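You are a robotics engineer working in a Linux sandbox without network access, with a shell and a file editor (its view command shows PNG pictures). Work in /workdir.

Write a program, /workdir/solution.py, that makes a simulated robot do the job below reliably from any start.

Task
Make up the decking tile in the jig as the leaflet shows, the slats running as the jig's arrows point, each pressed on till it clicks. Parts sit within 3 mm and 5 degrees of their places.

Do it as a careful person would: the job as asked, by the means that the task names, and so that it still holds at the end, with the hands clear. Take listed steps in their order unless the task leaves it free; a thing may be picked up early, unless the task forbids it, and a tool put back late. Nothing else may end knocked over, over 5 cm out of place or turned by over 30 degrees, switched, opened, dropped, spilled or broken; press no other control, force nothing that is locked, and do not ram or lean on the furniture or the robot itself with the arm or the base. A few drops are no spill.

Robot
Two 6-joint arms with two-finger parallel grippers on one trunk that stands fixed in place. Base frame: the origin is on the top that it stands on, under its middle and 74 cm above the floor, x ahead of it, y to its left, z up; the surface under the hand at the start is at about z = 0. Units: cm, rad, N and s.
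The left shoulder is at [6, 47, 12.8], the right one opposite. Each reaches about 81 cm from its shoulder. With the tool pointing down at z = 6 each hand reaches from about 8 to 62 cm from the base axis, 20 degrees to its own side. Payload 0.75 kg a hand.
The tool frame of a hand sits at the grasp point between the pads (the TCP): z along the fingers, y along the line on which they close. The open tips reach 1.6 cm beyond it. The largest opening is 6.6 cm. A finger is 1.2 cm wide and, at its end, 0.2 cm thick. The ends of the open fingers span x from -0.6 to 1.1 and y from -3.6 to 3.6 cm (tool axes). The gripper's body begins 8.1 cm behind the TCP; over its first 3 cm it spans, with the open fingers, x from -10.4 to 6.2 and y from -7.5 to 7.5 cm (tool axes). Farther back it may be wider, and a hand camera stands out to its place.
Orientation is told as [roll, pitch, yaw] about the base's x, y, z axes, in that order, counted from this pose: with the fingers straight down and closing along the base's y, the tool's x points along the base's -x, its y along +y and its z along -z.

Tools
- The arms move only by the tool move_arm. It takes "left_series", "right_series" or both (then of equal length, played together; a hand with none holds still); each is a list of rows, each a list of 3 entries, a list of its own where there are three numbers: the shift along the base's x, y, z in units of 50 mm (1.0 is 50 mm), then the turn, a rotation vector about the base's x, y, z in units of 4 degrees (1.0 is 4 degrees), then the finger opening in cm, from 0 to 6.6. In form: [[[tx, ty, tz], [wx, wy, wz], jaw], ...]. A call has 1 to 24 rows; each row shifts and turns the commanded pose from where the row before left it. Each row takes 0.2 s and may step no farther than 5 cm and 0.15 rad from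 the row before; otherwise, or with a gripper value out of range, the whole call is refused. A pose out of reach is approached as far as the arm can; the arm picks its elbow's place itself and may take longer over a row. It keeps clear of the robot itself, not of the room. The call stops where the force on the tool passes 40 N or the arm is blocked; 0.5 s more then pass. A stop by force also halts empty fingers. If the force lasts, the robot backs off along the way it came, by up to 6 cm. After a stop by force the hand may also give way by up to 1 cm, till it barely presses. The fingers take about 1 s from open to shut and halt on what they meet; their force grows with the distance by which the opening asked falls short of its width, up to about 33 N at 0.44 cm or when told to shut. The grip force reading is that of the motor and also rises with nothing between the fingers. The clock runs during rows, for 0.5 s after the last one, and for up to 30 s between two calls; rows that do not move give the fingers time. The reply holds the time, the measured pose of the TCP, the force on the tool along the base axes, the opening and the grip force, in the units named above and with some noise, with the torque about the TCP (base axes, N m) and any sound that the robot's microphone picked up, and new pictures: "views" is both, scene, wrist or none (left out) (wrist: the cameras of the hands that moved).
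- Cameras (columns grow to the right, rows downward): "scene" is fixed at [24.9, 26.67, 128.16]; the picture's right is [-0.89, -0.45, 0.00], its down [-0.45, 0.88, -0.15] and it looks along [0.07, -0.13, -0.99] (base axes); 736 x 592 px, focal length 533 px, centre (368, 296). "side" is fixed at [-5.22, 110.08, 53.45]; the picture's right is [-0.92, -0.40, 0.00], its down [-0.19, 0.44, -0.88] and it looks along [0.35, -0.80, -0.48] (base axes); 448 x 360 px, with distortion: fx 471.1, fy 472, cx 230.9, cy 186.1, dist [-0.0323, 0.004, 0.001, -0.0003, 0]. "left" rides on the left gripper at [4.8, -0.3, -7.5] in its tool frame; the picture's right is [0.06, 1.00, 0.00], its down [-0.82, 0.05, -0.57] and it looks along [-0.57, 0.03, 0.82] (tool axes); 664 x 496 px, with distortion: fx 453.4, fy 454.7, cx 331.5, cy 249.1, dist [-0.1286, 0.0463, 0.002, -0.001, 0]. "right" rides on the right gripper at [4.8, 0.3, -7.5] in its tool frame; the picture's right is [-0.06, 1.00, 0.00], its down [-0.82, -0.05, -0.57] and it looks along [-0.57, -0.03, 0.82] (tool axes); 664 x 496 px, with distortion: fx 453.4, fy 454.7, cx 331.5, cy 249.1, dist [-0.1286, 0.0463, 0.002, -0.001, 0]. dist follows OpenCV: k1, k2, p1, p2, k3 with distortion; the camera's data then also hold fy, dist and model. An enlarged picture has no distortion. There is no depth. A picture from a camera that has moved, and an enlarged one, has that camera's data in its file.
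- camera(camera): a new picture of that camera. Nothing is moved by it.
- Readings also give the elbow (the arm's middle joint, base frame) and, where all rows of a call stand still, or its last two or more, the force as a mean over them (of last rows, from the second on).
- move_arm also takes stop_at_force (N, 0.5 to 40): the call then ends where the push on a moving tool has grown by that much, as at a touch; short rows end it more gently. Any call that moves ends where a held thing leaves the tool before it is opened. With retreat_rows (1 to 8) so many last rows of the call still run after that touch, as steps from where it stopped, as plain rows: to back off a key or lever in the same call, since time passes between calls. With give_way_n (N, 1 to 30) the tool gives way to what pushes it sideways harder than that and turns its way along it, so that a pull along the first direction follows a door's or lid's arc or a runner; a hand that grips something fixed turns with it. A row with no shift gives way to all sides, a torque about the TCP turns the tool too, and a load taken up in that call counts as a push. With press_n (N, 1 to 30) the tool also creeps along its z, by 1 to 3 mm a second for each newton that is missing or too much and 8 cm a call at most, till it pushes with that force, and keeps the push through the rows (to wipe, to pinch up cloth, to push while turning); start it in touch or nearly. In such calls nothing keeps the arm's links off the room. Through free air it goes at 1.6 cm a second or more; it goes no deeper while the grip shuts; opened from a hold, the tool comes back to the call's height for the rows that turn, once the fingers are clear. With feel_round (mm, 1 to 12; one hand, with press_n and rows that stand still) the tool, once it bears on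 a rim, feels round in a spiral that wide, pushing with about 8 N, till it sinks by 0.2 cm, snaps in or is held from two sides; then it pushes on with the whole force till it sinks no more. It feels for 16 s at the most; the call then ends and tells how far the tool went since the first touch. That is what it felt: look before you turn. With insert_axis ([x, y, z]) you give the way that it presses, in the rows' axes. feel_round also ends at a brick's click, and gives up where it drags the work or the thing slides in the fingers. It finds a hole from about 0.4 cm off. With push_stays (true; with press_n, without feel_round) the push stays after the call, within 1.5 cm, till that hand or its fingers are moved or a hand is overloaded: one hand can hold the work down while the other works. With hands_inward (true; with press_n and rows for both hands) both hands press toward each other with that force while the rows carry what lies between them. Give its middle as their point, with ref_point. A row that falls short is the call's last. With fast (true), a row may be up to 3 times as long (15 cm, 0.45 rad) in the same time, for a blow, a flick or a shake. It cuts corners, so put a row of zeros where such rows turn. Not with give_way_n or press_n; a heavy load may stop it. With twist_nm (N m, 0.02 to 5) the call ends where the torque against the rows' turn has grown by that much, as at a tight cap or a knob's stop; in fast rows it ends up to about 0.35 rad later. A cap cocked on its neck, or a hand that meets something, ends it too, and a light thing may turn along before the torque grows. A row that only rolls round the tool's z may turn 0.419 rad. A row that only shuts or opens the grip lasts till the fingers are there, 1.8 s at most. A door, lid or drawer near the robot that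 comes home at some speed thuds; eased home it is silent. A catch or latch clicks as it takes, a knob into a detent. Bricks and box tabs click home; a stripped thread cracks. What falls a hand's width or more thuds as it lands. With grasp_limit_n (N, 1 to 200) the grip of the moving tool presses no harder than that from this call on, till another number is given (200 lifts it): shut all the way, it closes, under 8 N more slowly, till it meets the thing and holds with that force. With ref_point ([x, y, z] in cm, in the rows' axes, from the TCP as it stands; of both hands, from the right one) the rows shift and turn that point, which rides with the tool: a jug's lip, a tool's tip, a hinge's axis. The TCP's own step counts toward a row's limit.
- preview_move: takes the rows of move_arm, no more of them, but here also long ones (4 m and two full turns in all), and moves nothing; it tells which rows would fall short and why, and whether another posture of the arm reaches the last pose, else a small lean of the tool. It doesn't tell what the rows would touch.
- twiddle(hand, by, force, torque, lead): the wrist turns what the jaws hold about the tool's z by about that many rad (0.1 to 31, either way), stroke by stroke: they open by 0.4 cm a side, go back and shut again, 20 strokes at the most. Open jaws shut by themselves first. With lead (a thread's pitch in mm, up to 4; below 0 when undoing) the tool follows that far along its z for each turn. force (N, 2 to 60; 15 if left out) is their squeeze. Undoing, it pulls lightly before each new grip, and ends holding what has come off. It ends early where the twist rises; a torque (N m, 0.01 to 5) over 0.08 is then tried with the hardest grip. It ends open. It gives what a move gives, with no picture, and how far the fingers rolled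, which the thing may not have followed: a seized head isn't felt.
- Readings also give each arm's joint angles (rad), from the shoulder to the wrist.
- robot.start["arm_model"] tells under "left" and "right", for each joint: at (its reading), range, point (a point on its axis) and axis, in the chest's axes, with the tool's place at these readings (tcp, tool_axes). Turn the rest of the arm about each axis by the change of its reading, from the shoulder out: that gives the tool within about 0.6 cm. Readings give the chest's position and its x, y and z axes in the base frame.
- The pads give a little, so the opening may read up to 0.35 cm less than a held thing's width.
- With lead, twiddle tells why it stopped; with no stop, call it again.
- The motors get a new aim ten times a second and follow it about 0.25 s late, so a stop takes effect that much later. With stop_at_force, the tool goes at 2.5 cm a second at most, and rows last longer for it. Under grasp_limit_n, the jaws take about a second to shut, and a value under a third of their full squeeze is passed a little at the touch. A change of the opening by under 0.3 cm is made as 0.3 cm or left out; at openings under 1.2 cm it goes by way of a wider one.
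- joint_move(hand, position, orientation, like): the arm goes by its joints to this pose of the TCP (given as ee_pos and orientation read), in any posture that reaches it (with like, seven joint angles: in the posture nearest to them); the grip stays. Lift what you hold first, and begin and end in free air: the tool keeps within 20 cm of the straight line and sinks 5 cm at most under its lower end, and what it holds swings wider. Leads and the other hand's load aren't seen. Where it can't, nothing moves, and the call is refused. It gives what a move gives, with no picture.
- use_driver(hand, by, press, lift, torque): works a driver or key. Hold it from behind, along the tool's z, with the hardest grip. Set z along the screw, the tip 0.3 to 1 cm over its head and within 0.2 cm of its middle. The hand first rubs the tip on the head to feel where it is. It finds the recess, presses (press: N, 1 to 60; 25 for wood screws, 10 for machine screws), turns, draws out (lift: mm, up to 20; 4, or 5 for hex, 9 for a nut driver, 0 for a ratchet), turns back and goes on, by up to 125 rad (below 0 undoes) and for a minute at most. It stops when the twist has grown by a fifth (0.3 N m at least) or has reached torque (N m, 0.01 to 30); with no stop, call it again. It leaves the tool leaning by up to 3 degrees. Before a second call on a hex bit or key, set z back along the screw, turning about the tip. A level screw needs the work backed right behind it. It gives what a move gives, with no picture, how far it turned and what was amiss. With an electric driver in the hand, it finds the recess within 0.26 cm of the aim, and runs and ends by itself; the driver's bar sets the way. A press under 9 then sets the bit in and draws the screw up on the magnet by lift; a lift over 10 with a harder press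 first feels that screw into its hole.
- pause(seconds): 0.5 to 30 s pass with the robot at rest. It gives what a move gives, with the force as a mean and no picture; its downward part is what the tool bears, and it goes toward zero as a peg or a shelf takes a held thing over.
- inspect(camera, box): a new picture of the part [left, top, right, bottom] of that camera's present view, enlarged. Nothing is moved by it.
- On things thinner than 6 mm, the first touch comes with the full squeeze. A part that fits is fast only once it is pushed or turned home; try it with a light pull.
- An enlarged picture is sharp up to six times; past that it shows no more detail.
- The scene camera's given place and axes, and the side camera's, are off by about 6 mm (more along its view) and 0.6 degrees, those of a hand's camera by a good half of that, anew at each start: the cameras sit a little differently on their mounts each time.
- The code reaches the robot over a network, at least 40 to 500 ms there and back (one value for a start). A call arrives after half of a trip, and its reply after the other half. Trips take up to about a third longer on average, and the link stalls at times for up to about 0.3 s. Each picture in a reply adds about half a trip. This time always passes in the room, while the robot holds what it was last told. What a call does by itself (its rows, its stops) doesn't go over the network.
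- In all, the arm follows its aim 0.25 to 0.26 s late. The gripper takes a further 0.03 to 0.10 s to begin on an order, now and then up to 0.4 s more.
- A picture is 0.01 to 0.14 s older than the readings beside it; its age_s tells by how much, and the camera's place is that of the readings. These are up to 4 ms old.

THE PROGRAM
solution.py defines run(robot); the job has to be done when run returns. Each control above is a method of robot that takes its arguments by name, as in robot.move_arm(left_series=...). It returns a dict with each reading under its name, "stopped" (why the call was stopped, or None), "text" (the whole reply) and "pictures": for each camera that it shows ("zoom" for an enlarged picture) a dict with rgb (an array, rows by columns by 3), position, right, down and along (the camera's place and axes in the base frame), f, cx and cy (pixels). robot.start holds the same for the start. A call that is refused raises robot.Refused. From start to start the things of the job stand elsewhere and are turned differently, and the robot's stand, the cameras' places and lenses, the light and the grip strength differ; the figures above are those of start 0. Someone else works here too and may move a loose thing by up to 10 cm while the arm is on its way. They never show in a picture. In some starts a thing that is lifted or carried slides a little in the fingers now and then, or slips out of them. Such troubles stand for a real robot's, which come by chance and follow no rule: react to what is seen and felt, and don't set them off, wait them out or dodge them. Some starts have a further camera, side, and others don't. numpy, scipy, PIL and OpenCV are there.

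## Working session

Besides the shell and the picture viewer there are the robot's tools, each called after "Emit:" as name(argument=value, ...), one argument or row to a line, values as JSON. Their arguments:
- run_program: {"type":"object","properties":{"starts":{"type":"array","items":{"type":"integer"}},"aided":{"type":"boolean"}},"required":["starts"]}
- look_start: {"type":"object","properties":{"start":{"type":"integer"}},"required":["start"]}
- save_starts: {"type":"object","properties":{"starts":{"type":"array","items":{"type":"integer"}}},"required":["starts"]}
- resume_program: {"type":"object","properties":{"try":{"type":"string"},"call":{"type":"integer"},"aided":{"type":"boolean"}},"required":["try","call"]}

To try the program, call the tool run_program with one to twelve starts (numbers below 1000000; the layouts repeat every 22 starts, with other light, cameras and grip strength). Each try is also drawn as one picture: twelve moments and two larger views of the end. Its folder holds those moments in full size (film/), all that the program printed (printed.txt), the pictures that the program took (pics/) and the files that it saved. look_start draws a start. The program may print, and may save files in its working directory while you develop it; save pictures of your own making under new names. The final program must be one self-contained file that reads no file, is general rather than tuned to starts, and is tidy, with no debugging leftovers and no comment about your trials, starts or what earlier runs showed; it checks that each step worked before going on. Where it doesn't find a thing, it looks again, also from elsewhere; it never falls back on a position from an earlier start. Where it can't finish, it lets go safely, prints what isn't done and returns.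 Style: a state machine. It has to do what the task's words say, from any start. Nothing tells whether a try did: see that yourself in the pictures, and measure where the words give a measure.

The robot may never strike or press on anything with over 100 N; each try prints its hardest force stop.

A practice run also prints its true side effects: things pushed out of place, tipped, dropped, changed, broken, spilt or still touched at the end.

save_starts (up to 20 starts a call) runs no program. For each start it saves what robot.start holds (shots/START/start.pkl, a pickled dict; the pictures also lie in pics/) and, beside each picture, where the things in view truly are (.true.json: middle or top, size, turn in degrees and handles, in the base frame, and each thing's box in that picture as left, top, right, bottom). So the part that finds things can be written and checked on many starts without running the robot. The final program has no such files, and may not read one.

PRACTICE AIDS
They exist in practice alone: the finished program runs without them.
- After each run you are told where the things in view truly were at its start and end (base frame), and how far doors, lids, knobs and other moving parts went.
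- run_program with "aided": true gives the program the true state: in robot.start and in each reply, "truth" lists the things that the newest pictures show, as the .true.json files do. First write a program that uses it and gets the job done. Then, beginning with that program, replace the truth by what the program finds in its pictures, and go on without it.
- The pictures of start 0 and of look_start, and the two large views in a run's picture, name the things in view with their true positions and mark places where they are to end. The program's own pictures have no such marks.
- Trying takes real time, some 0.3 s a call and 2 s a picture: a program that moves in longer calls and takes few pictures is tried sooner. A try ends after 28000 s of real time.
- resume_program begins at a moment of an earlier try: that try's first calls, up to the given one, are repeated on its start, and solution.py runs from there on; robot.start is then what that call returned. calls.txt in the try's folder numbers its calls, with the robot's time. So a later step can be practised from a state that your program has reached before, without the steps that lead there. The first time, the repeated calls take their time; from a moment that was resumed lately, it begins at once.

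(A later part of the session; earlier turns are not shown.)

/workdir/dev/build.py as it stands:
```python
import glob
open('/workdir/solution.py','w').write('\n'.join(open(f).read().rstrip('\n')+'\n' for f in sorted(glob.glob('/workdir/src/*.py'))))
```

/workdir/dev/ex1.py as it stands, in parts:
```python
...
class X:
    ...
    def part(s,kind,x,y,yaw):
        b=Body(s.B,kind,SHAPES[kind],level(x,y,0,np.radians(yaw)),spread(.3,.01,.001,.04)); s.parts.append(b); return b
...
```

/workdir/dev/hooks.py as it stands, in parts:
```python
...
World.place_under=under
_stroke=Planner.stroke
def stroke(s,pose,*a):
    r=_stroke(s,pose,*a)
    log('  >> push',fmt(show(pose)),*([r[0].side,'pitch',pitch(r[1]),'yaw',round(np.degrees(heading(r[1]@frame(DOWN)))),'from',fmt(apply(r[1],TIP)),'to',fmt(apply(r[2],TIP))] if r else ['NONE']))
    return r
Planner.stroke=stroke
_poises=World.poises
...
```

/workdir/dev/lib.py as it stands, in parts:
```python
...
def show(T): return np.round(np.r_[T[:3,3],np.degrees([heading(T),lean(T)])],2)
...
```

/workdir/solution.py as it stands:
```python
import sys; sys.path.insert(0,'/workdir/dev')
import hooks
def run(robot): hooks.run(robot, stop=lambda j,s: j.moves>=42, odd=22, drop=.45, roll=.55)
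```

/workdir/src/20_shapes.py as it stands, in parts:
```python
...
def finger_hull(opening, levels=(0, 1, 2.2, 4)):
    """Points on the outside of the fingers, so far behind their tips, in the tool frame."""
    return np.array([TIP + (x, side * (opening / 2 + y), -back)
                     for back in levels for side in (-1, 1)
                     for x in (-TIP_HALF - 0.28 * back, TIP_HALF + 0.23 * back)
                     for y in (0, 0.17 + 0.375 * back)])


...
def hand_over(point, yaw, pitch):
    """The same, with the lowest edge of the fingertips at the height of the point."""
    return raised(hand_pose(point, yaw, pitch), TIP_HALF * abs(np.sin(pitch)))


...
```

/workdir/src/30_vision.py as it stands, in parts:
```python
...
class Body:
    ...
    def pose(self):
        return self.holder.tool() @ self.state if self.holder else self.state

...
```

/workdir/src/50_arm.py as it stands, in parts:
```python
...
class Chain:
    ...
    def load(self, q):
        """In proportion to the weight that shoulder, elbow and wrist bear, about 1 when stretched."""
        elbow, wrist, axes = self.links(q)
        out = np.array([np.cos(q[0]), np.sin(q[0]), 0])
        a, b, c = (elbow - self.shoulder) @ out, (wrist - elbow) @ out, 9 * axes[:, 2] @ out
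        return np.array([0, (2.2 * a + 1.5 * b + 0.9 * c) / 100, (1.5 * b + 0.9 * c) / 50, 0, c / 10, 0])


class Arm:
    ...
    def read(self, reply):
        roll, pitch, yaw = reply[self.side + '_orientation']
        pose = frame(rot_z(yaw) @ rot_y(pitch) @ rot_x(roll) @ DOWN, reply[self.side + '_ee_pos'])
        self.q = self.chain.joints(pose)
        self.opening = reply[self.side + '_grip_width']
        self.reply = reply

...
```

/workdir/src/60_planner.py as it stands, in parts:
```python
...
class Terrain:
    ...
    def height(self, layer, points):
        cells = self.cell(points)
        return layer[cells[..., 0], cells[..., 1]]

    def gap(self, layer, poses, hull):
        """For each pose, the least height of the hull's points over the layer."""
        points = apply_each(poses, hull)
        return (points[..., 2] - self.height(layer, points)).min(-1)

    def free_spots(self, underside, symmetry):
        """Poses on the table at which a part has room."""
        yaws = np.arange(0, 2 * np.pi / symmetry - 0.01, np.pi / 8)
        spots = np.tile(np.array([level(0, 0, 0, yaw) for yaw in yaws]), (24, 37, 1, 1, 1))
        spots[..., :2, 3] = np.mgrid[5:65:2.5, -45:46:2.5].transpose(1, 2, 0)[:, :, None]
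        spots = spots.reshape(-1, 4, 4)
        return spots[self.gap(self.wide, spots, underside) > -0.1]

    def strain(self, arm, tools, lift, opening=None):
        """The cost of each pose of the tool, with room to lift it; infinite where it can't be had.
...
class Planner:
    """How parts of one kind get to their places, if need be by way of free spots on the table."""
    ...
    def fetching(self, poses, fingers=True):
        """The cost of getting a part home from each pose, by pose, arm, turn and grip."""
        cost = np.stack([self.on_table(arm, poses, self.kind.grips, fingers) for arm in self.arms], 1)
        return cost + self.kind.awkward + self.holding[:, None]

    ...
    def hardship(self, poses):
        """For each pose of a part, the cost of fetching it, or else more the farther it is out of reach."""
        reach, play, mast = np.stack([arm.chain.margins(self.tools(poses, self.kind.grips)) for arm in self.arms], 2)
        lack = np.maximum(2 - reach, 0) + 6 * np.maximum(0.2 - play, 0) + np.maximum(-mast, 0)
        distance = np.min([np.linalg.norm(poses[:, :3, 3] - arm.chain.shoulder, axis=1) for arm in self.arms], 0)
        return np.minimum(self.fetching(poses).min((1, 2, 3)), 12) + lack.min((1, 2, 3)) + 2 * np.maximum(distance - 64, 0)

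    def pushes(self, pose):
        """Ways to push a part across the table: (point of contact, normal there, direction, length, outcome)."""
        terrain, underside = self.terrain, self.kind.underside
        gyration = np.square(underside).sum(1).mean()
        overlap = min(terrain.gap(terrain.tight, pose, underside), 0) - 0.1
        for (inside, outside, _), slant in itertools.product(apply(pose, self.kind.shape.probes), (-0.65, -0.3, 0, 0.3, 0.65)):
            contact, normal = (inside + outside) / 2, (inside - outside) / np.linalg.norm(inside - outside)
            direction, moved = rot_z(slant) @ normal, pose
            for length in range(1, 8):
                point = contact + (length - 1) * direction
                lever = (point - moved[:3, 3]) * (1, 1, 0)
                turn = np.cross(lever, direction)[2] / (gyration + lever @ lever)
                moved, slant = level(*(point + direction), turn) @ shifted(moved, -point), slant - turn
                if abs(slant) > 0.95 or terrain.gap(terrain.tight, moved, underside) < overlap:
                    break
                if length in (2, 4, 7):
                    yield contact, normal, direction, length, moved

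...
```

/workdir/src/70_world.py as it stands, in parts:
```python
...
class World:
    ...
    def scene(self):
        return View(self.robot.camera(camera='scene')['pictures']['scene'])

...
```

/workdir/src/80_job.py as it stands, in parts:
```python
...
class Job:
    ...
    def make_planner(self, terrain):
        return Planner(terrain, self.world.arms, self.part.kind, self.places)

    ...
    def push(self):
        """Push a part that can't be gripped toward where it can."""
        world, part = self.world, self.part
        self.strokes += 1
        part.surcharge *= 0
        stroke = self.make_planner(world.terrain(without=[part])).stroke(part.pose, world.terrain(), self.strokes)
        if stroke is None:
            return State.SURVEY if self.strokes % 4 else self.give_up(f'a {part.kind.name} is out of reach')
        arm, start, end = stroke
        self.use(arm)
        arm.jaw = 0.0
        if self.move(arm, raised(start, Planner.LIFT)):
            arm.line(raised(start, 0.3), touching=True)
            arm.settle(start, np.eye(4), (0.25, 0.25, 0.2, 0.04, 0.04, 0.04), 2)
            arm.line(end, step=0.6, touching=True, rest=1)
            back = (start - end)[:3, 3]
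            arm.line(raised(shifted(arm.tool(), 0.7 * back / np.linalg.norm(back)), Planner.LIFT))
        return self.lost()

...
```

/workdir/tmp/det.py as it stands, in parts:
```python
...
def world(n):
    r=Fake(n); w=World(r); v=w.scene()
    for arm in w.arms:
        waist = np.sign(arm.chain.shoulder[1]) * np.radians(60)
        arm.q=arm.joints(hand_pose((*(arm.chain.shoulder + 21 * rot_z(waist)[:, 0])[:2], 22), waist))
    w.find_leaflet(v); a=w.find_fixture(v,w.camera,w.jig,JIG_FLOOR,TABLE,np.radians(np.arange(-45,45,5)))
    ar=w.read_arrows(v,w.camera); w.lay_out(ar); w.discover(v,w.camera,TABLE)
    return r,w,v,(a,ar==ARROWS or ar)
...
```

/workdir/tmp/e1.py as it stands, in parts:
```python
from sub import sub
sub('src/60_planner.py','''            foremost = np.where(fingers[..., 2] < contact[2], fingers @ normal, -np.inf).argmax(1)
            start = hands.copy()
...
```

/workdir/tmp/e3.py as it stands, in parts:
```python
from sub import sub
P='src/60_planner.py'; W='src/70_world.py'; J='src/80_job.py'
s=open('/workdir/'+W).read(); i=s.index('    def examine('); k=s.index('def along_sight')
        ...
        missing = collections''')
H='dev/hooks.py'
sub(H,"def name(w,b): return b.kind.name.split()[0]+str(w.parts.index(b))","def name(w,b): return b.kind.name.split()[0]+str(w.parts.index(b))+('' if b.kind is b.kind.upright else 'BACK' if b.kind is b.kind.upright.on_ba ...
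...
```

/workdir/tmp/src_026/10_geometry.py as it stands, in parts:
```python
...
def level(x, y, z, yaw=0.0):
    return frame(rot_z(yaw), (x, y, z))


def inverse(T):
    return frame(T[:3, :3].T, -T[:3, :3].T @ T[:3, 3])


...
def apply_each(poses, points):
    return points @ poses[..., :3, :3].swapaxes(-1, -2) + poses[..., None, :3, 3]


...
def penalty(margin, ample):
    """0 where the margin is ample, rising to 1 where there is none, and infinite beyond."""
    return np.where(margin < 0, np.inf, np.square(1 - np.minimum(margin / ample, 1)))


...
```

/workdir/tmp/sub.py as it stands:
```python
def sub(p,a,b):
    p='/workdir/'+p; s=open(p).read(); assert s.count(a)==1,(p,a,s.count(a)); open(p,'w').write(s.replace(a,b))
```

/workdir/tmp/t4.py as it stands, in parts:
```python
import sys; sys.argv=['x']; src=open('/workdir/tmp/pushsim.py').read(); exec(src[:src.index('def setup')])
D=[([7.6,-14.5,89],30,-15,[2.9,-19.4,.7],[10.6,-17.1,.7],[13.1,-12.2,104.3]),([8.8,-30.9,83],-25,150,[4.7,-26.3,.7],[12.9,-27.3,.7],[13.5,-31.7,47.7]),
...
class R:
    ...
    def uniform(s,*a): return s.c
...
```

```bash
cd /workdir; python dev/build.py; wc solution.py; python -c "import ast;ast.parse(open('solution.py').read())"; cat tmp/pushsim.py; ls runs | tail -12; df -h . | tail -1
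```

```text
 1944 11215 94070 solution.py
"""offline push sequences with an independent quasi-static contact model. usage: pushsim.py case [trials] [verbose]"""
import sys; A=sys.argv[1:]; exec(open('/workdir/tmp/fall.py').read().split('ims=[]')[0])
def simulate(pose,start,end,mu,rng):
    F=apply(start,finger_hull(0,np.arange(0,6,.1))); F=F[F[:,2]<1.8][:,:2]
    if len(F)<3: return pose
    hull=cv2.convexHull(F.astype('f4'))[:,0].astype(float); d=(end-start)[:2,3]; n=int(np.linalg.norm(d)/.04); v=d/n
    x=np.r_[pose[:2,3],heading(pose)]; c2=(12**2+3.6**2)/12*rng.uniform(.8,1.8)
    def pen(x,H):
        R=rot_z(x[2])[:2,:2]; best=None
        box_=np.array([(6,1.8),(-6,1.8),(-6,-1.8),(6,-1.8)])@R.T+x[:2]
        for nrm,h in ((R[:,0],6),(-R[:,0],6),(R[:,1],1.8),(-R[:,1],1.8)):
            s=(H-x[:2])@nrm; k=s.argmin(); dep=h-s[k]
            if best is None or dep<best[0]: best=(dep,H[k],-nrm)
        E=np.roll(H,-1,0)-H; N=np.c_[E[:,1],-E[:,0]]/np.linalg.norm(E,axis=1)[:,None]; N*=np.sign(((H-H.mean(0))*N).sum(1))[:,None]
        for a,nrm in zip(H,N):
            s=(box_-a)@nrm; k=s.argmin()
            if -s[k]<best[0]: best=(-s[k],box_[k],nrm)
        return best
    if pen(x,hull)[0]>.15: return None
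    for k in range(n):
        dep,p,nrm=pen(x,hull+v*(k+1))
        if dep<=0: continue
        r=p-x[:2]; rp=np.array([-r[1],r[0]]); M=np.eye(2)+np.outer(rp,rp)/c2; t=np.array([-nrm[1],nrm[0]])
        f=np.linalg.solve(M,nrm*dep+t*(v@t))
        if abs(f@t)>mu*(f@nrm): f=nrm+np.sign(f@t)*mu*t; f=f*dep/max((M@f)@nrm,.2)
        x+=np.r_[f,rp@f/c2]
    return level(x[0],x[1],0,x[2])
def setup(run):
    f=sorted(glob.glob('/workdir/runs/'+run+'/ck*P.pkl'),key=os.path.getmtime)[-1]
    j,_,_=load_state(None,f); w=j.world; fresh(j); w.leaflet.shape=leaflet_shape()
    p=[q for q in w.parts if q.kind.upright is DARK][0]
    for q in w.having('loose'): q.status='lost'
    mat=w.having('seated')[0]
    return w,p,[Place(DARK,m,level(0,r*SLAT_PITCH,SLAT_SEAT)) for m in w.having('seated')[:1] for r in (1,)]
CASES={'5':('024_start5',(75.6,-14.9,110)),'4':('024_start4',(73.3,-21.8,120.7)),'19':('024_start19',(-1.8,-23.8,105)),'r':('024_start4',None)}
run,at=CASES[A[0]]; w,p,places=setup(run); res=[]; t0=time.time()
for trial in range(int(A[1])):
    rng=np.random.default_rng(trial)
    if at: true=level(at[0]+rng.normal()*.4,at[1]+rng.normal()*.4,0,np.radians(at[2]))
    else: a=rng.uniform(-.1,.35); d=rng.uniform(70,76.5); true=level(6+d*np.cos(a),-47+d*np.sin(a),0,a+np.pi/2+rng.uniform(-.6,.6))
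    mu=rng.uniform(.45,.9); out='MANY'; first=fmt(show(true)[[0,1,3]])
    for k in range(1,10):
        p.lies(true@level(*rng.normal(size=2)*.15,0,rng.normal()*.01),False); T=w.terrain()
        cost=Planner(T,w.arms,DARK,places).pick(p.pose,p.surcharge,True)[0]
        if np.isfinite(cost): out='ok%d'%(k-1); break
        s=Planner(w.terrain(without=[p]),w.arms,DARK,places).stroke(p.pose,T,k)
        if s is None: out='NONE%d'%(k-1); break
        e=np.r_[rng.normal(size=2)*.2,rng.normal()*.12]; new=simulate(true,shifted(s[1],e),shifted(s[2],e),mu,rng)
        if len(A)>2: print('  ',fmt(show(true)[[0,1,3]]),'pitch %.0f yaw %.0f'%(np.degrees(np.arccos(-s[1][2,2])),np.degrees(heading(s[1]@frame(DOWN)))),fmt(apply(s[1],TIP)),fmt(apply(s[2],TIP)),'ONTOP' if new is None else '')
        true=true if new is None else new
    res.append(out+('' if out[:2]=='ok' else first))
    if len(A)>2: print(out,fmt(show(true)[[0,1,3]]),'%.1f'%cost)
print(A[0],*res,'%.0fs'%(time.time()-t0))
024_start5
024_start6
024_start8
025_start19
026_start10
026_start12
026_start13
026_start15
026_start17
026_start19
026_start7
026_start9
/dev/vda        252G   11G   71G  13% /
```

Emit:
run_program(
  starts=[63,48,53],
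)

```text
start 63: the program ran to its end; ended at 1654 s after 588 calls; force stops 0; side effects: none; picture: runs/027_start63/film.png
truly, at the start (base frame, cm): corner joiner middle [51.7, 37.6, 0.9], turned 0.0 degrees; tile mat middle [23.0, 54.7, 1.1], turned -139.0 degrees; tile mat middle [-0.5, 25.9, 1.1], turned 53.0 degrees; tile mat middle [25.8, 35.5, 1.1], turned -86.0 degrees; tile mat middle [48.9, 50.4, 1.1], turned 8.0 degrees; dark slat middle [3.2, -11.8, 0.9], turned -2.0 degrees; pale slat middle [19.1, -33.3, 0.9], turned -98.0 degrees; dark slat middle [25.2, -28.1, 0.9], turned -92.0 degrees; dark slat middle [61.5, -28.0, 0.9], turned 90.0 degrees; pale slat middle [36.0, -12.5, 0.9], turned -106.0 degrees; dark slat middle [-2.2, -23.6, 0.9], turned -75.0 degrees; dark slat middle [16.2, -10.7, 0.9], turned -74.0 degrees; pale slat middle [49.6, -22.4, 0.9], turned -2.0 degrees; dark slat middle [32.4, -29.0, 0.9], turned -99.0 degrees; dark slat middle [53.5, -32.2, 0.9], turned -92.0 degrees; pale slat middle [29.0, -10.5, 0.9], turned -88.0 degrees
truly, at the end (base frame, cm): corner joiner middle [27.5, 9.9, 1.8], turned 0.0 degrees; tile mat middle [33.7, 3.6, 2.5], turned 90.0 degrees; tile mat middle [21.2, 3.6, 2.5], turned 180.0 degrees; tile mat middle [21.4, 16.3, 2.5], turned -90.0 degrees; tile mat middle [33.9, 16.1, 2.5], turned 0.0 degrees; dark slat middle [33.9, 12.0, 3.8], turned 0.0 degrees; pale slat middle [33.9, 16.1, 3.8], turned -180.0 degrees; dark slat middle [21.2, -0.5, 3.8], turned 180.0 degrees; dark slat middle [21.2, 7.7, 3.8], turned 0.0 degrees; pale slat middle [33.7, 3.6, 3.8], turned 90.0 degrees; dark slat middle [33.9, 20.2, 3.8], turned 180.0 degrees; dark slat middle [29.6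, 3.7, 3.8], turned -90.0 degrees; pale slat middle [21.4, 16.3, 3.8], turned 90.0 degrees; dark slat middle [37.8, 3.6, 3.8], turned 90.0 degrees; dark slat middle [17.3, 16.3, 3.8], turned -90.0 degrees; pale slat middle [21.2, 3.6, 3.8], turned 180.0 degrees
The tile is made up, and every slat has clicked.

start 48: the program ran to its end; ended at 1300 s after 557 calls; force stops 1, the hardest at 40 N; side effects: none; picture: runs/027_start48/film.png
truly, at the start (base frame, cm): corner joiner middle [57.2, 42.5, 0.9], turned 105.0 degrees; tile mat middle [24.7, 59.5, 1.1], turned 116.0 degrees; tile mat middle [21.2, 32.2, 1.1], turned 174.0 degrees; tile mat middle [44.0, 35.1, 1.1], turned -23.0 degrees; tile mat middle [61.0, 56.0, 1.1], turned -45.0 degrees; dark slat middle [12.3, -4.2, 0.9], turned -178.0 degrees; pale slat middle [33.2, -29.6, 0.9], turned -107.0 degrees; dark slat middle [3.9, -17.0, 0.9], turned 100.0 degrees; dark slat middle [54.5, -8.1, 0.9], turned -90.0 degrees; pale slat middle [44.7, -13.0, 0.9], turned -112.0 degrees; dark slat middle [19.3, -26.8, 0.9], turned -54.0 degrees; dark slat middle [28.7, -11.2, 0.9], turned -103.0 degrees; pale slat middle [73.4, -21.4, 0.9], turned 121.0 degrees; dark slat middle [41.6, -33.5, 0.9], turned -87.0 degrees; dark slat middle [58.4, -29.3, 0.9], turned -115.0 degrees; pale slat middle [36.9, -15.6, 0.9], turned -87.0 degrees
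truly, at the end (base frame, cm): corner joiner middle [37.4, 10.0, 1.8], turned 90.0 degrees; tile mat middle [31.1, 3.7, 2.5], turned 180.0 degrees; tile mat middle [43.8, 16.3, 2.5], turned 180.0 degrees; tile mat middle [31.2, 16.2, 2.5], turned -91.0 degrees; tile mat middle [43.6, 3.9, 2.5], turned -90.0 degrees; dark slat middle [31.2, 7.8, 3.8], turned 180.0 degrees; pale slat middle [31.2, 16.2, 3.8], turned -91.0 degrees; dark slat middle [47.7, 3.9, 3.8], turned 90.0 degrees; dark slat middle [43.8, 20.4, 3.8], turned 0.0 degrees; pale slat middle [31.1, 3.7, 3.8], turned 180.0 degrees; dark slat middle [31.1, -0.4, 3.8], turned 0.0 degrees; dark slat middle [39.5, 3.9, 3.8], turned -90.0 degrees; pale slat middle [43.8, 16.3, 3.8], turned -1.0 degrees; dark slat middle [27.1, 16.3, 3.8], turned -91.0 degrees; dark slat middle [43.8, 12.2, 3.8], turned 180.0 degrees; pale slat middle [43.6, 3.9, 3.8], turned -90.0 degrees
The tile is made up, and every slat has clicked.

start 53: the program ran to its end; ended at 1271 s after 488 calls; force stops 0; side effects: none; picture: runs/027_start53/film.png
truly, at the start (base frame, cm): corner joiner middle [60.6, 37.2, 0.9], turned 53.0 degrees; tile mat middle [27.2, 51.8, 1.1], turned -160.0 degrees; tile mat middle [14.8, 28.2, 1.1], turned 15.0 degrees; tile mat middle [45.3, 33.3, 1.1], turned -99.0 degrees; tile mat middle [50.6, 51.8, 1.1], turned -138.0 degrees; dark slat middle [13.2, -2.1, 0.9], turned 129.0 degrees; pale slat middle [27.7, -33.7, 0.9], turned -97.0 degrees; dark slat middle [35.9, -31.0, 0.9], turned 87.0 degrees; dark slat middle [54.9, -15.6, 0.9], turned -88.0 degrees; pale slat middle [49.3, -14.1, 0.9], turned -93.0 degrees; dark slat middle [10.7, -26.3, 0.9], turned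 -176.0 degrees; dark slat middle [24.9, -16.7, 0.9], turned -117.0 degrees; pale slat middle [41.9, -10.1, 0.9], turned -81.0 degrees; dark slat middle [42.6, -29.4, 0.9], turned -99.0 degrees; dark slat middle [70.5, -24.8, 0.9], turned -143.0 degrees; pale slat middle [34.4, -12.0, 0.9], turned -82.0 degrees
truly, at the end (base frame, cm): corner joiner middle [37.5, 10.0, 1.8], turned 89.0 degrees; tile mat middle [43.8, 16.3, 2.5], turned -180.0 degrees; tile mat middle [43.6, 3.7, 2.5], turned -90.0 degrees; tile mat middle [31.2, 3.7, 2.5], turned 180.0 degrees; tile mat middle [31.3, 16.2, 2.5], turned -91.0 degrees; dark slat middle [43.8, 20.4, 3.8], turned -180.0 degrees; pale slat middle [31.3, 16.2, 3.8], turned -90.0 degrees; dark slat middle [31.2, 7.8, 3.8], turned 0.0 degrees; dark slat middle [43.8, 12.2, 3.8], turned 0.0 degrees; pale slat middle [43.8, 16.3, 3.8], turned 0.0 degrees; dark slat middle [39.5, 3.7, 3.8], turned 90.0 degrees; dark slat middle [35.4, 16.2, 3.8], turned -91.0 degrees; pale slat middle [31.2, 3.7, 3.8], turned 180.0 degrees; dark slat middle [31.1, -0.4, 3.8], turned 180.0 degrees; dark slat middle [47.7, 3.6, 3.8], turned -90.0 degrees; pale slat middle [43.6, 3.7, 3.8], turned -90.0 degrees
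The tile is made up, and every slat has clicked.
```

View /workdir/runs/027_start63/film.png

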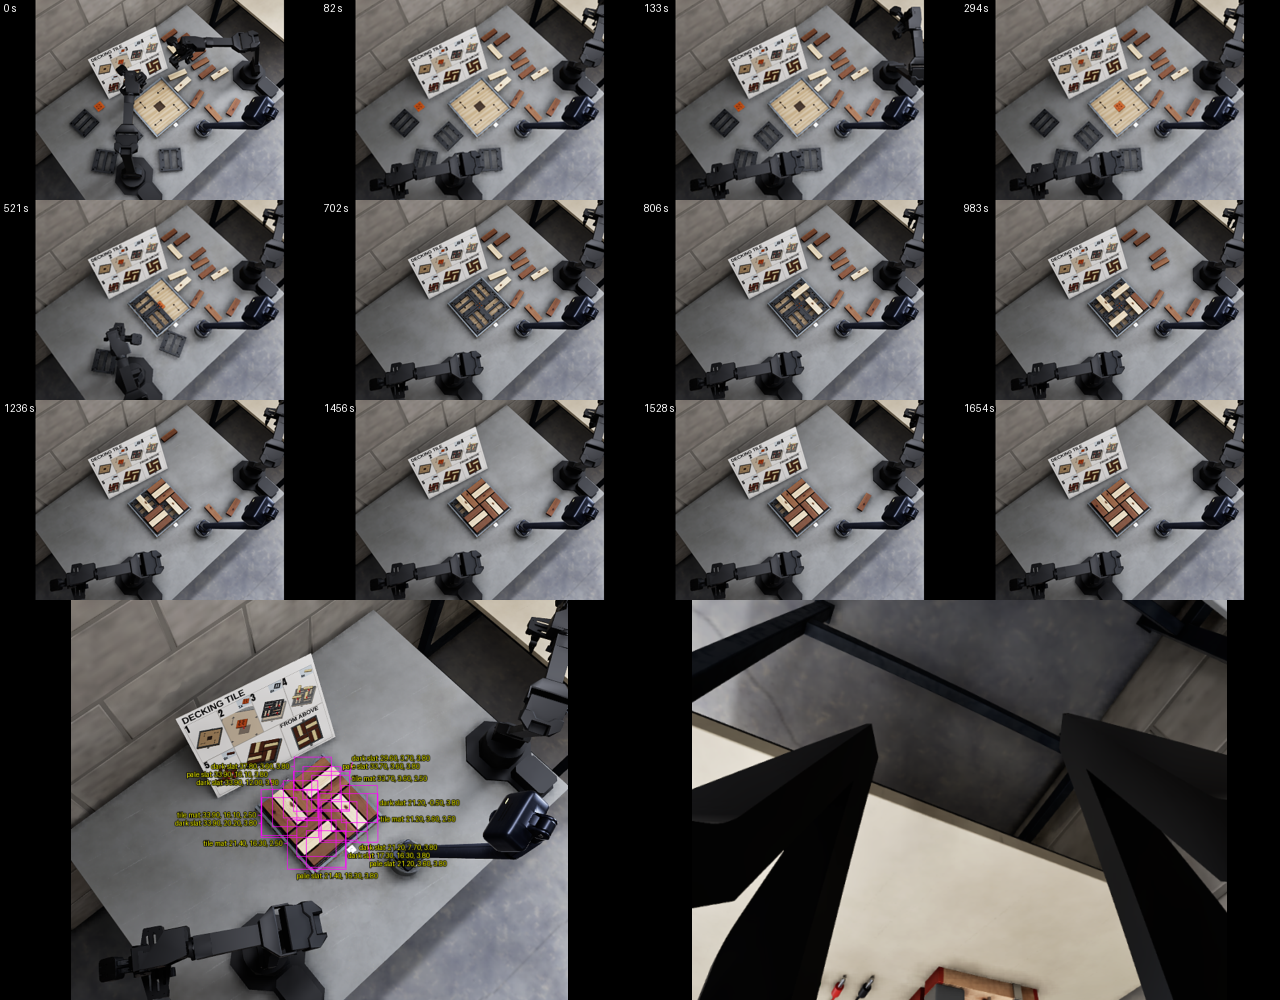

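```bash
cd /workdir; cp solution.py tmp/solution_027.py; ls runs/027_start63 | head; grep -c . runs/027_start63/calls.txt; sed -n 1,12p tmp/fall.py
```

```text
calls.txt
film
film.png
pics
printed.txt
solution.py
588
"""replay the surveys after drops; usage: fall.py RUNGLOB"""
import sys,json,re; sys.path.insert(0,'/workdir/dev')
import os; os.environ['OMP_NUM_THREADS']=os.environ['OPENBLAS_NUM_THREADS']='1'
import lib
from lib import *
from PIL import Image
def pic(f):
    d=json.load(open(f[:-3]+'json')); d['rgb']=np.array(Image.open(f).convert('RGB')); return d
def fresh(j):
    w=j.world; w.jig.shape=jig_shape(ARROWS)
    for p in w.parts: p.shape=p.kind.shape; p.surcharge=np.zeros((2,len(p.kind.grips)))
    for p in w.having('clicked'): p.place.base.shape=p.place.base.shape.joined(p.shape,p.place.offset)
```

```bash
cd /workdir; ls shots/5/pics shots/27/pics; python - <<'E'
import cv2,glob,json
import numpy as np
ims=[]
for s in (5,27):
    im=cv2.imread(glob.glob(f'shots/{s}/pics/*scene.png')[0]); ims.append(cv2.resize(im,(736,592)))
    t=json.load(open(glob.glob(f'shots/{s}/pics/*scene.true.json')[0])); t=t if isinstance(t,list) else t['things']
    print([ (x['name'],x['centre'],x['yaw']) for x in t if x['centre'][0]>60])
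cv2.imwrite('tmp/a.png',np.hstack(ims))
E
python tmp/pushsim.py 5 2 v
```

```text
shots/27/pics:
000_left.json
000_left.png
000_left.true.json
000_right.json
000_right.png
000_right.true.json
000_scene.json
000_scene.png
000_scene.true.json
000_side.json
000_side.png
000_side.true.json

shots/5/pics:
000_left.json
000_left.png
000_left.true.json
000_right.json
000_right.png
000_right.true.json
000_scene.json
000_scene.png
000_scene.true.json
000_side.json
000_side.png
000_side.true.json
[('dark slat', [60.7, -36.5, 0.9], 151.0)]
[('dark slat', [60.7, -36.5, 0.9], 151.0)]
   [75.6 -15 110] pitch 52 yaw 30 [77.2 -22 1.4] [75.4 -19.6 1.4] 
NONE1 [75.1 -13.1 102] inf
   [75.7 -14.6 110] pitch 52 yaw 30 [77.2 -21.9 1.4] [75.4 -19.5 1.4] 
   [75.7 -14.6 110] pitch 56 yaw 15 [78 -21.7 1.4] [76 -19.1 1.4] 
NONE2 [75.4 -12.8 100.1] inf
5 NONE1[75.6 -15 110] NONE2[75.7 -14.6 110] 33s
```

View /workdir/tmp/a.png

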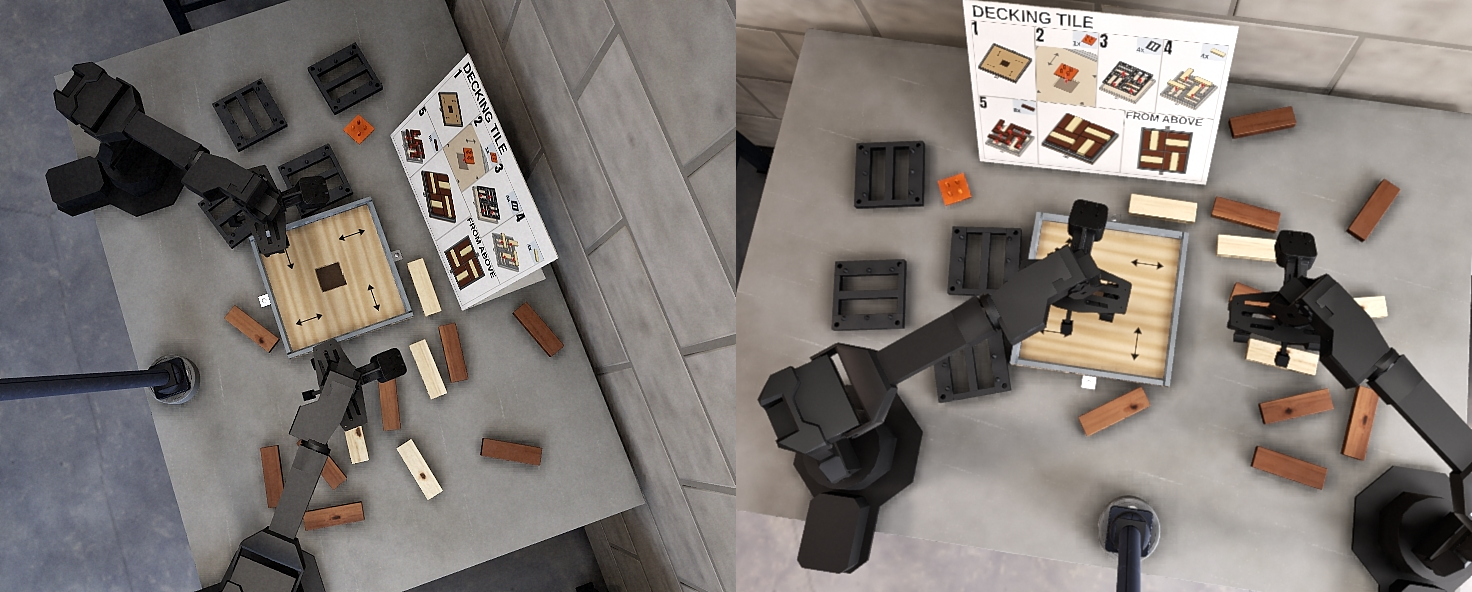

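```bash
cd /workdir; cp -r src tmp/src_027; cat tmp/sub.py; python - <<'E'
import re
s=open('src/60_planner.py').read()
i=s.index('    def pushes(self, pose):')
s=s[:i].rstrip()+'''


class Pusher:
    """Plans a stroke of the shut fingers that slides a part toward where it can be gripped.

    The planner's terrain leaves the part out. A stroke is a row: x, y and yaw of the fingertips
    in the part's frame as it begins, their shift along x and y, and the number of their tilt.
    """

    FINGERS = finger_hull(0, np.arange(0, 4, 0.3))[1::2]
    DOUBTS = (0.35, 0.25, 0.1), (0.5, 0, 0), (0.7, -0.25, -0.1)  # friction, error of reach and of height

    def __init__(self, planner, terrain, pose):
        self.planner, self.terrain, self.pose = planner, terrain, pose
        self.half, self.top = planner.kind.underside.max(0)[:2], planner.kind.shape.probes[0, 0, 2]
        ways = np.array(list(itertools.product(np.radians((30, 0, -25, -38, -46, -52, -56)), (0.25, 0.55))))
        self.tilts = np.array([hand_over((0, 0, share * self.top), 0, pitch) for pitch, share in ways])
        self.awkward = ways[:, 0] ** 2 + ways[:, 1]

    def ends(self, strokes, share):
        """The tool's poses in the part's frame, after this share of each stroke."""
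        x, y, yaw, dx, dy, tilt = strokes.T
        return levels(x + share * dx, y + share * dy, yaw) @ self.tilts[tilt.astype(int)]

    def sunk(self, points, heights):
        """How deep the fingers' points are behind each pair of the part's sides."""
        return np.where(heights[..., None] < self.top, self.half - np.abs(points), -9)

    def outcome(self, strokes, friction, reach, height, steps=30):
        """Where the part comes to lie. It rubs on the table near its corners."""
        fingers = apply_each(self.ends(strokes, 0), self.FINGERS + (0, 0, reach))
        moved, rows = np.tile(np.eye(4), (len(strokes), 1, 1)), np.arange(len(strokes))
        gyration, step = 0.85 * self.half @ self.half, strokes[:, 3:5] / steps
        for count in range(1, steps + 1):
            points = (fingers[..., :2] + (count * step - moved[:, :2, 3])[:, None]) @ moved[:, :2, :2]
            sunk = self.sunk(points, fingers[..., 2] + height)
            deepest = sunk.min(2).argmax(1)
            point, sunk = points[rows, deepest], sunk[rows, deepest]
            normal = -np.sign(point) * np.eye(2)[sunk.argmin(1)]
            tangent, lever = normal[:, ::-1] * (-1, 1), point[:, ::-1] * (-1, 1) / np.sqrt(gyration)
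            a, b = (lever * normal).sum(1), (lever * tangent).sum(1)
            depth, slip = np.maximum(sunk.min(1), 0), ((step[:, None] @ moved[:, :2, :2])[:, 0] * tangent).sum(1)
            sticking = np.arctan2((1 + a * a) * slip - a * b * depth, (1 + b * b) * depth - a * b * slip)
            drag = np.tan(np.clip(sticking, -np.arctan(friction), np.arctan(friction)))
            push = depth / (1 + a * a + a * b * drag)
            moved = moved @ levels(*(push[:, None] * (normal + drag[:, None] * tangent)).T,
                                   push * (a + drag * b) / np.sqrt(gyration))
        return self.pose @ moved

    def costs(self, arm, strokes, most):
        """The cost of each stroke, for so many at the most of those that can be made."""
        planner, terrain = self.planner, self.planner.terrain
        fingers = apply_each(self.ends(strokes, 0), self.FINGERS)
        room = -self.sunk(fingers[..., :2], fingers[..., 2] - 0.3).min(2).max(1)
        cost = np.where(room < 1.8, penalty(room - 0.45, 0.5), np.inf) + self.awkward[strokes[:, 5].astype(int)]
        for share, obstacles, lift in ((0, self.terrain, 1.6), (1, terrain, 1.6), (0.5, terrain, 0)):
            free = np.isfinite(cost)
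            cost[free] += obstacles.strain(arm, self.pose @ self.ends(strokes[free], share), lift, 1.2) / 3
        free = np.flatnonzero(np.isfinite(cost))[:most]
        strokes, cost = strokes[free], cost[free]
        overlap = min(terrain.gap(terrain.exact, self.pose, planner.kind.underside), 0) - 0.1
        for doubt in self.DOUBTS if len(strokes) else ():
            poses = self.outcome(strokes, *doubt)
            blocked = terrain.gap(terrain.exact, poses, planner.kind.underside) < overlap
            cost += (planner.hardship(poses) + 6 * blocked) / len(self.DOUBTS)
        return strokes, cost

    def stroke(self, attempt):
        """The best of many strokes drawn at random and then varied: (arm, from, to), or None."""
        rng = np.random.default_rng(attempt)
        best, least = None, self.planner.hardship(self.pose[None])[0] + 2
        for arm in self.planner.arms:
            limits = np.r_[self.half + 3, np.pi, 7, 7]
            strokes = np.c_[rng.uniform(-limits, limits, (60000, 5)), rng.integers(len(self.tilts), size=60000)]
            strokes = strokes[(strokes[:, :2] * strokes[:, 3:5]).sum(1) < 0]
            for scatter in (1, 0.5, 0.25, 0):
                strokes, cost = self.costs(arm, strokes, 250)
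                strokes = np.tile(strokes[np.argsort(cost)[:12]], (60, 1))
                strokes[12:, :5] += rng.normal(size=strokes[12:, :5].shape) * scatter * np.array([0.7, 0.7, 0.2, 1.5, 1.5])
            if cost.min(initial=np.inf) < least:
                best, least = (arm, *(self.pose @ self.ends(strokes[:1], share)[0] for share in (0, 1))), cost.min()
        return best
'''
open('src/60_planner.py','w').write(s)
E
cd tmp; python - <<'E'
from sub import sub
sub('src/10_geometry.py','''def inverse(T):''','''def levels(x, y, yaw):
    """Many level poses at height 0."""
    c, s, zero = np.cos(yaw), np.sin(yaw), 0 * yaw
    rows = [c, -s, zero, x, s, c, zero, y, zero, zero, zero + 1, zero, zero, zero, zero, zero + 1]
    return np.stack(rows, -1).reshape(-1, 4, 4)


def inverse(T):''')
sub('src/60_planner.py','''        spots = np.tile(np.array([level(0, 0, 0, yaw) for yaw in yaws]), (24, 37, 1, 1, 1))
        spots[..., :2, 3] = np.mgrid[5:65:2.5, -45:46:2.5].transpose(1, 2, 0)[:, :, None]
        spots = spots.reshape(-1, 4, 4)
''','''        spots = levels(*np.meshgrid(np.arange(5, 65, 2.5), np.arange(-45, 46, 2.5), yaws, indexing='ij'))
''')
sub('src/80_job.py','''        stroke = self.make_planner(world.terrain(without=[part])).stroke(part.pose, world.terrain(), self.strokes)
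''','''        pusher = Pusher(self.make_planner(world.terrain(without=[part])), world.terrain(), part.pose)
        stroke = pusher.stroke(self.strokes)
''')
sub('tmp/pushsim.py','Planner(w.terrain(without=[p]),w.arms,DARK,places).stroke(p.pose,T,k)','Pusher(Planner(w.terrain(without=[p]),w.arms,DARK,places),T,p.pose).stroke(k)')
sub('tmp/pushsim.py','rng.uniform(.8,1.8)','rng.uniform(2.0,3.0)')
sub('tmp/pushsim.py','mu=rng.uniform(.45,.9)','mu=rng.uniform(.35,.7)')
sub('dev/hooks.py','''_stroke=Planner.stroke
def stroke(s,pose,*a):
    r=_stroke(s,pose,*a)''','''_stroke=Pusher.stroke
def stroke(s,*a):
    r=_stroke(s,*a); pose=s.pose''')
sub('dev/hooks.py','Planner.stroke=stroke','Pusher.stroke=stroke')
E
cd ..; python tmp/pushsim.py 5 3 v
```

```text
def sub(p,a,b):
    p='/workdir/'+p; s=open(p).read(); assert s.count(a)==1,(p,a,s.count(a)); open(p,'w').write(s.replace(a,b))
   [75.6 -15 110] pitch 46 yaw 13 [74.2 -22.2 0.8] [66.4 -16.1 0.8] 
   [75.6 -15 110] pitch 52 yaw 29 [77.1 -22.1 1.4] [71.1 -16 1.4] 
   [73.6 -10.2 84.8] pitch 46 yaw 22 [72.8 -17.6 1.3] [69 -12.6 1.3] 
   [73.2 -7.4 70.1] pitch 46 yaw 15 [67 -13.3 0.8] [64.9 -11.8 0.8] 
   [73.2 -7.4 70.1] pitch 46 yaw 14 [67.1 -13.7 0.8] [65.6 -12.1 0.8] 
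   [73.2 -7.4 70.1] pitch 38 yaw 33 [67.7 -13.6 0.7] [62.2 -11 0.7] 
   [73.2 -7.4 70.1] pitch 38 yaw 27 [66.8 -13.5 0.7] [65.6 -15.7 0.7] 
   [73.2 -7.4 70.1] pitch 52 yaw 25 [74 -14.6 0.8] [69.6 -10.4 0.8] 
   [71.9 -4.5 46.5] pitch 46 yaw 34 [70.5 -10.9 1.3] [66 -8.2 1.3] 
MANY [71.2 -3.5 34.6] inf
   [75.7 -14.6 110] pitch 46 yaw 13 [74.2 -22.1 0.8] [66.3 -16 0.8] 
   [75.7 -14.6 110] pitch 52 yaw 14 [77.3 -22 1.4] [71.7 -15.7 1.4] 
   [75.7 -14.6 110] pitch 46 yaw 19 [74.3 -21.7 0.8] [67.6 -15.1 0.8] 
   [75.7 -14.6 110] pitch 46 yaw 14 [74.8 -22.6 0.8] [69.3 -18.6 0.8] 
   [75.7 -14.6 110] pitch 46 yaw 16 [74.8 -22.8 0.8] [67.3 -15.3 0.8] 
   [75.7 -14.6 110] pitch 46 yaw 19 [74.4 -22.5 0.8] [68.9 -16.6 0.8] 
   [75.7 -14.6 110] pitch 46 yaw 18 [74.2 -21.6 0.8] [69.8 -17.6 0.8] 
   [75.7 -14.6 110] pitch 46 yaw 14 [74.6 -22.6 0.8] [69.5 -18.7 0.8] 
   [75.7 -14.6 110] pitch 46 yaw 18 [74.7 -23.1 0.8] [70.7 -21.1 0.8] 
MANY [75.7 -14.6 110] inf
   [75.7 -15.1 110] pitch 46 yaw 12 [74.6 -24.1 0.8] [70.3 -20.7 0.8] 
   [75.7 -15.1 110] pitch 52 yaw 15 [77.3 -22.4 1.4] [71.2 -15.1 1.4] 
   [73.3 -9 80.7] pitch 52 yaw 15 [75 -16.6 1.4] [66.7 -8.7 1.4] 
   [70.2 -3.1 41.8] pitch 46 yaw 40 [68.5 -9.2 1.3] [65.7 -8.1 1.3] 
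   [70.2 -3.1 41.8] pitch 38 yaw 37 [65.6 -10.2 0.7] [58.2 -5.8 0.7] 
   [70.2 -3.1 41.8] pitch 46 yaw 17 [64 -8.7 1.3] [64 -10 1.3] 
   [70.2 -3.1 41.8] pitch 46 yaw 41 [66.1 -10.3 0.8] [66.7 -11.8 0.8] 
   [70.2 -3.1 41.8] pitch 38 yaw 22 [64.9 -9.4 1.3] [64.4 -11.5 1.3] 
   [70.2 -3.1 41.8] pitch 46 yaw 51 [64.1 -8.7 0.8] [62.7 -11 0.8] 
MANY [70.2 -3.1 41.8] inf
5 MANY[75.6 -15 110] MANY[75.7 -14.6 110] MANY[75.7 -15.1 110] 178s
```

```bash
cd /workdir; cat > tmp/map5.py <<'E'
import sys; sys.argv=['x','5','0']; exec(open('/workdir/tmp/pushsim.py').read().split('for trial in')[0])
print(show(w.leaflet.pose))
P=Planner(w.terrain(),w.arms,DARK,places); T=P.terrain; ims=[]
xs,ys=np.arange(60,82,.5),np.arange(-28,2,.5)
for yaw in (110,95,80,65,50,35,20,5,-10,-25,-40,-55):
    X,Y=np.meshgrid(xs,ys,indexing='ij'); poses=levels(X.ravel(),Y.ravel(),np.full(X.size,np.radians(yaw)))
    f=P.fetching(poses).min((1,2,3)).reshape(X.shape); h=P.hardship(poses).reshape(X.shape)
    im=np.zeros(X.shape+(3,),'u1'); im[...,2]=np.clip(255-(h-12)*7,0,255); im[np.isfinite(f)]=(0,200,0)
    im[(T.gap(T.exact,poses,DARK.underside)<0).reshape(X.shape)]//=2
    pts=np.stack([X,Y],-1); im[T.height(T.tight,pts)>0,0]=255
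    im[int((75.6-60)*2),int((-14.9+28)*2)]=255
    im=cv2.resize(im[::-1,::-1],None,fx=5,fy=5,interpolation=cv2.INTER_NEAREST); cv2.putText(im,str(yaw),(5,20),0,.6,(255,255,255),2); ims.append(np.pad(im,((2,2),(2,2),(0,0))))
cv2.imwrite('/workdir/tmp/a.png',np.vstack([np.hstack(ims[k:k+4]) for k in (0,4,8)]))
E
python tmp/map5.py
```

```text
[61.59 15.17  0.01  3.1   0.33]
```

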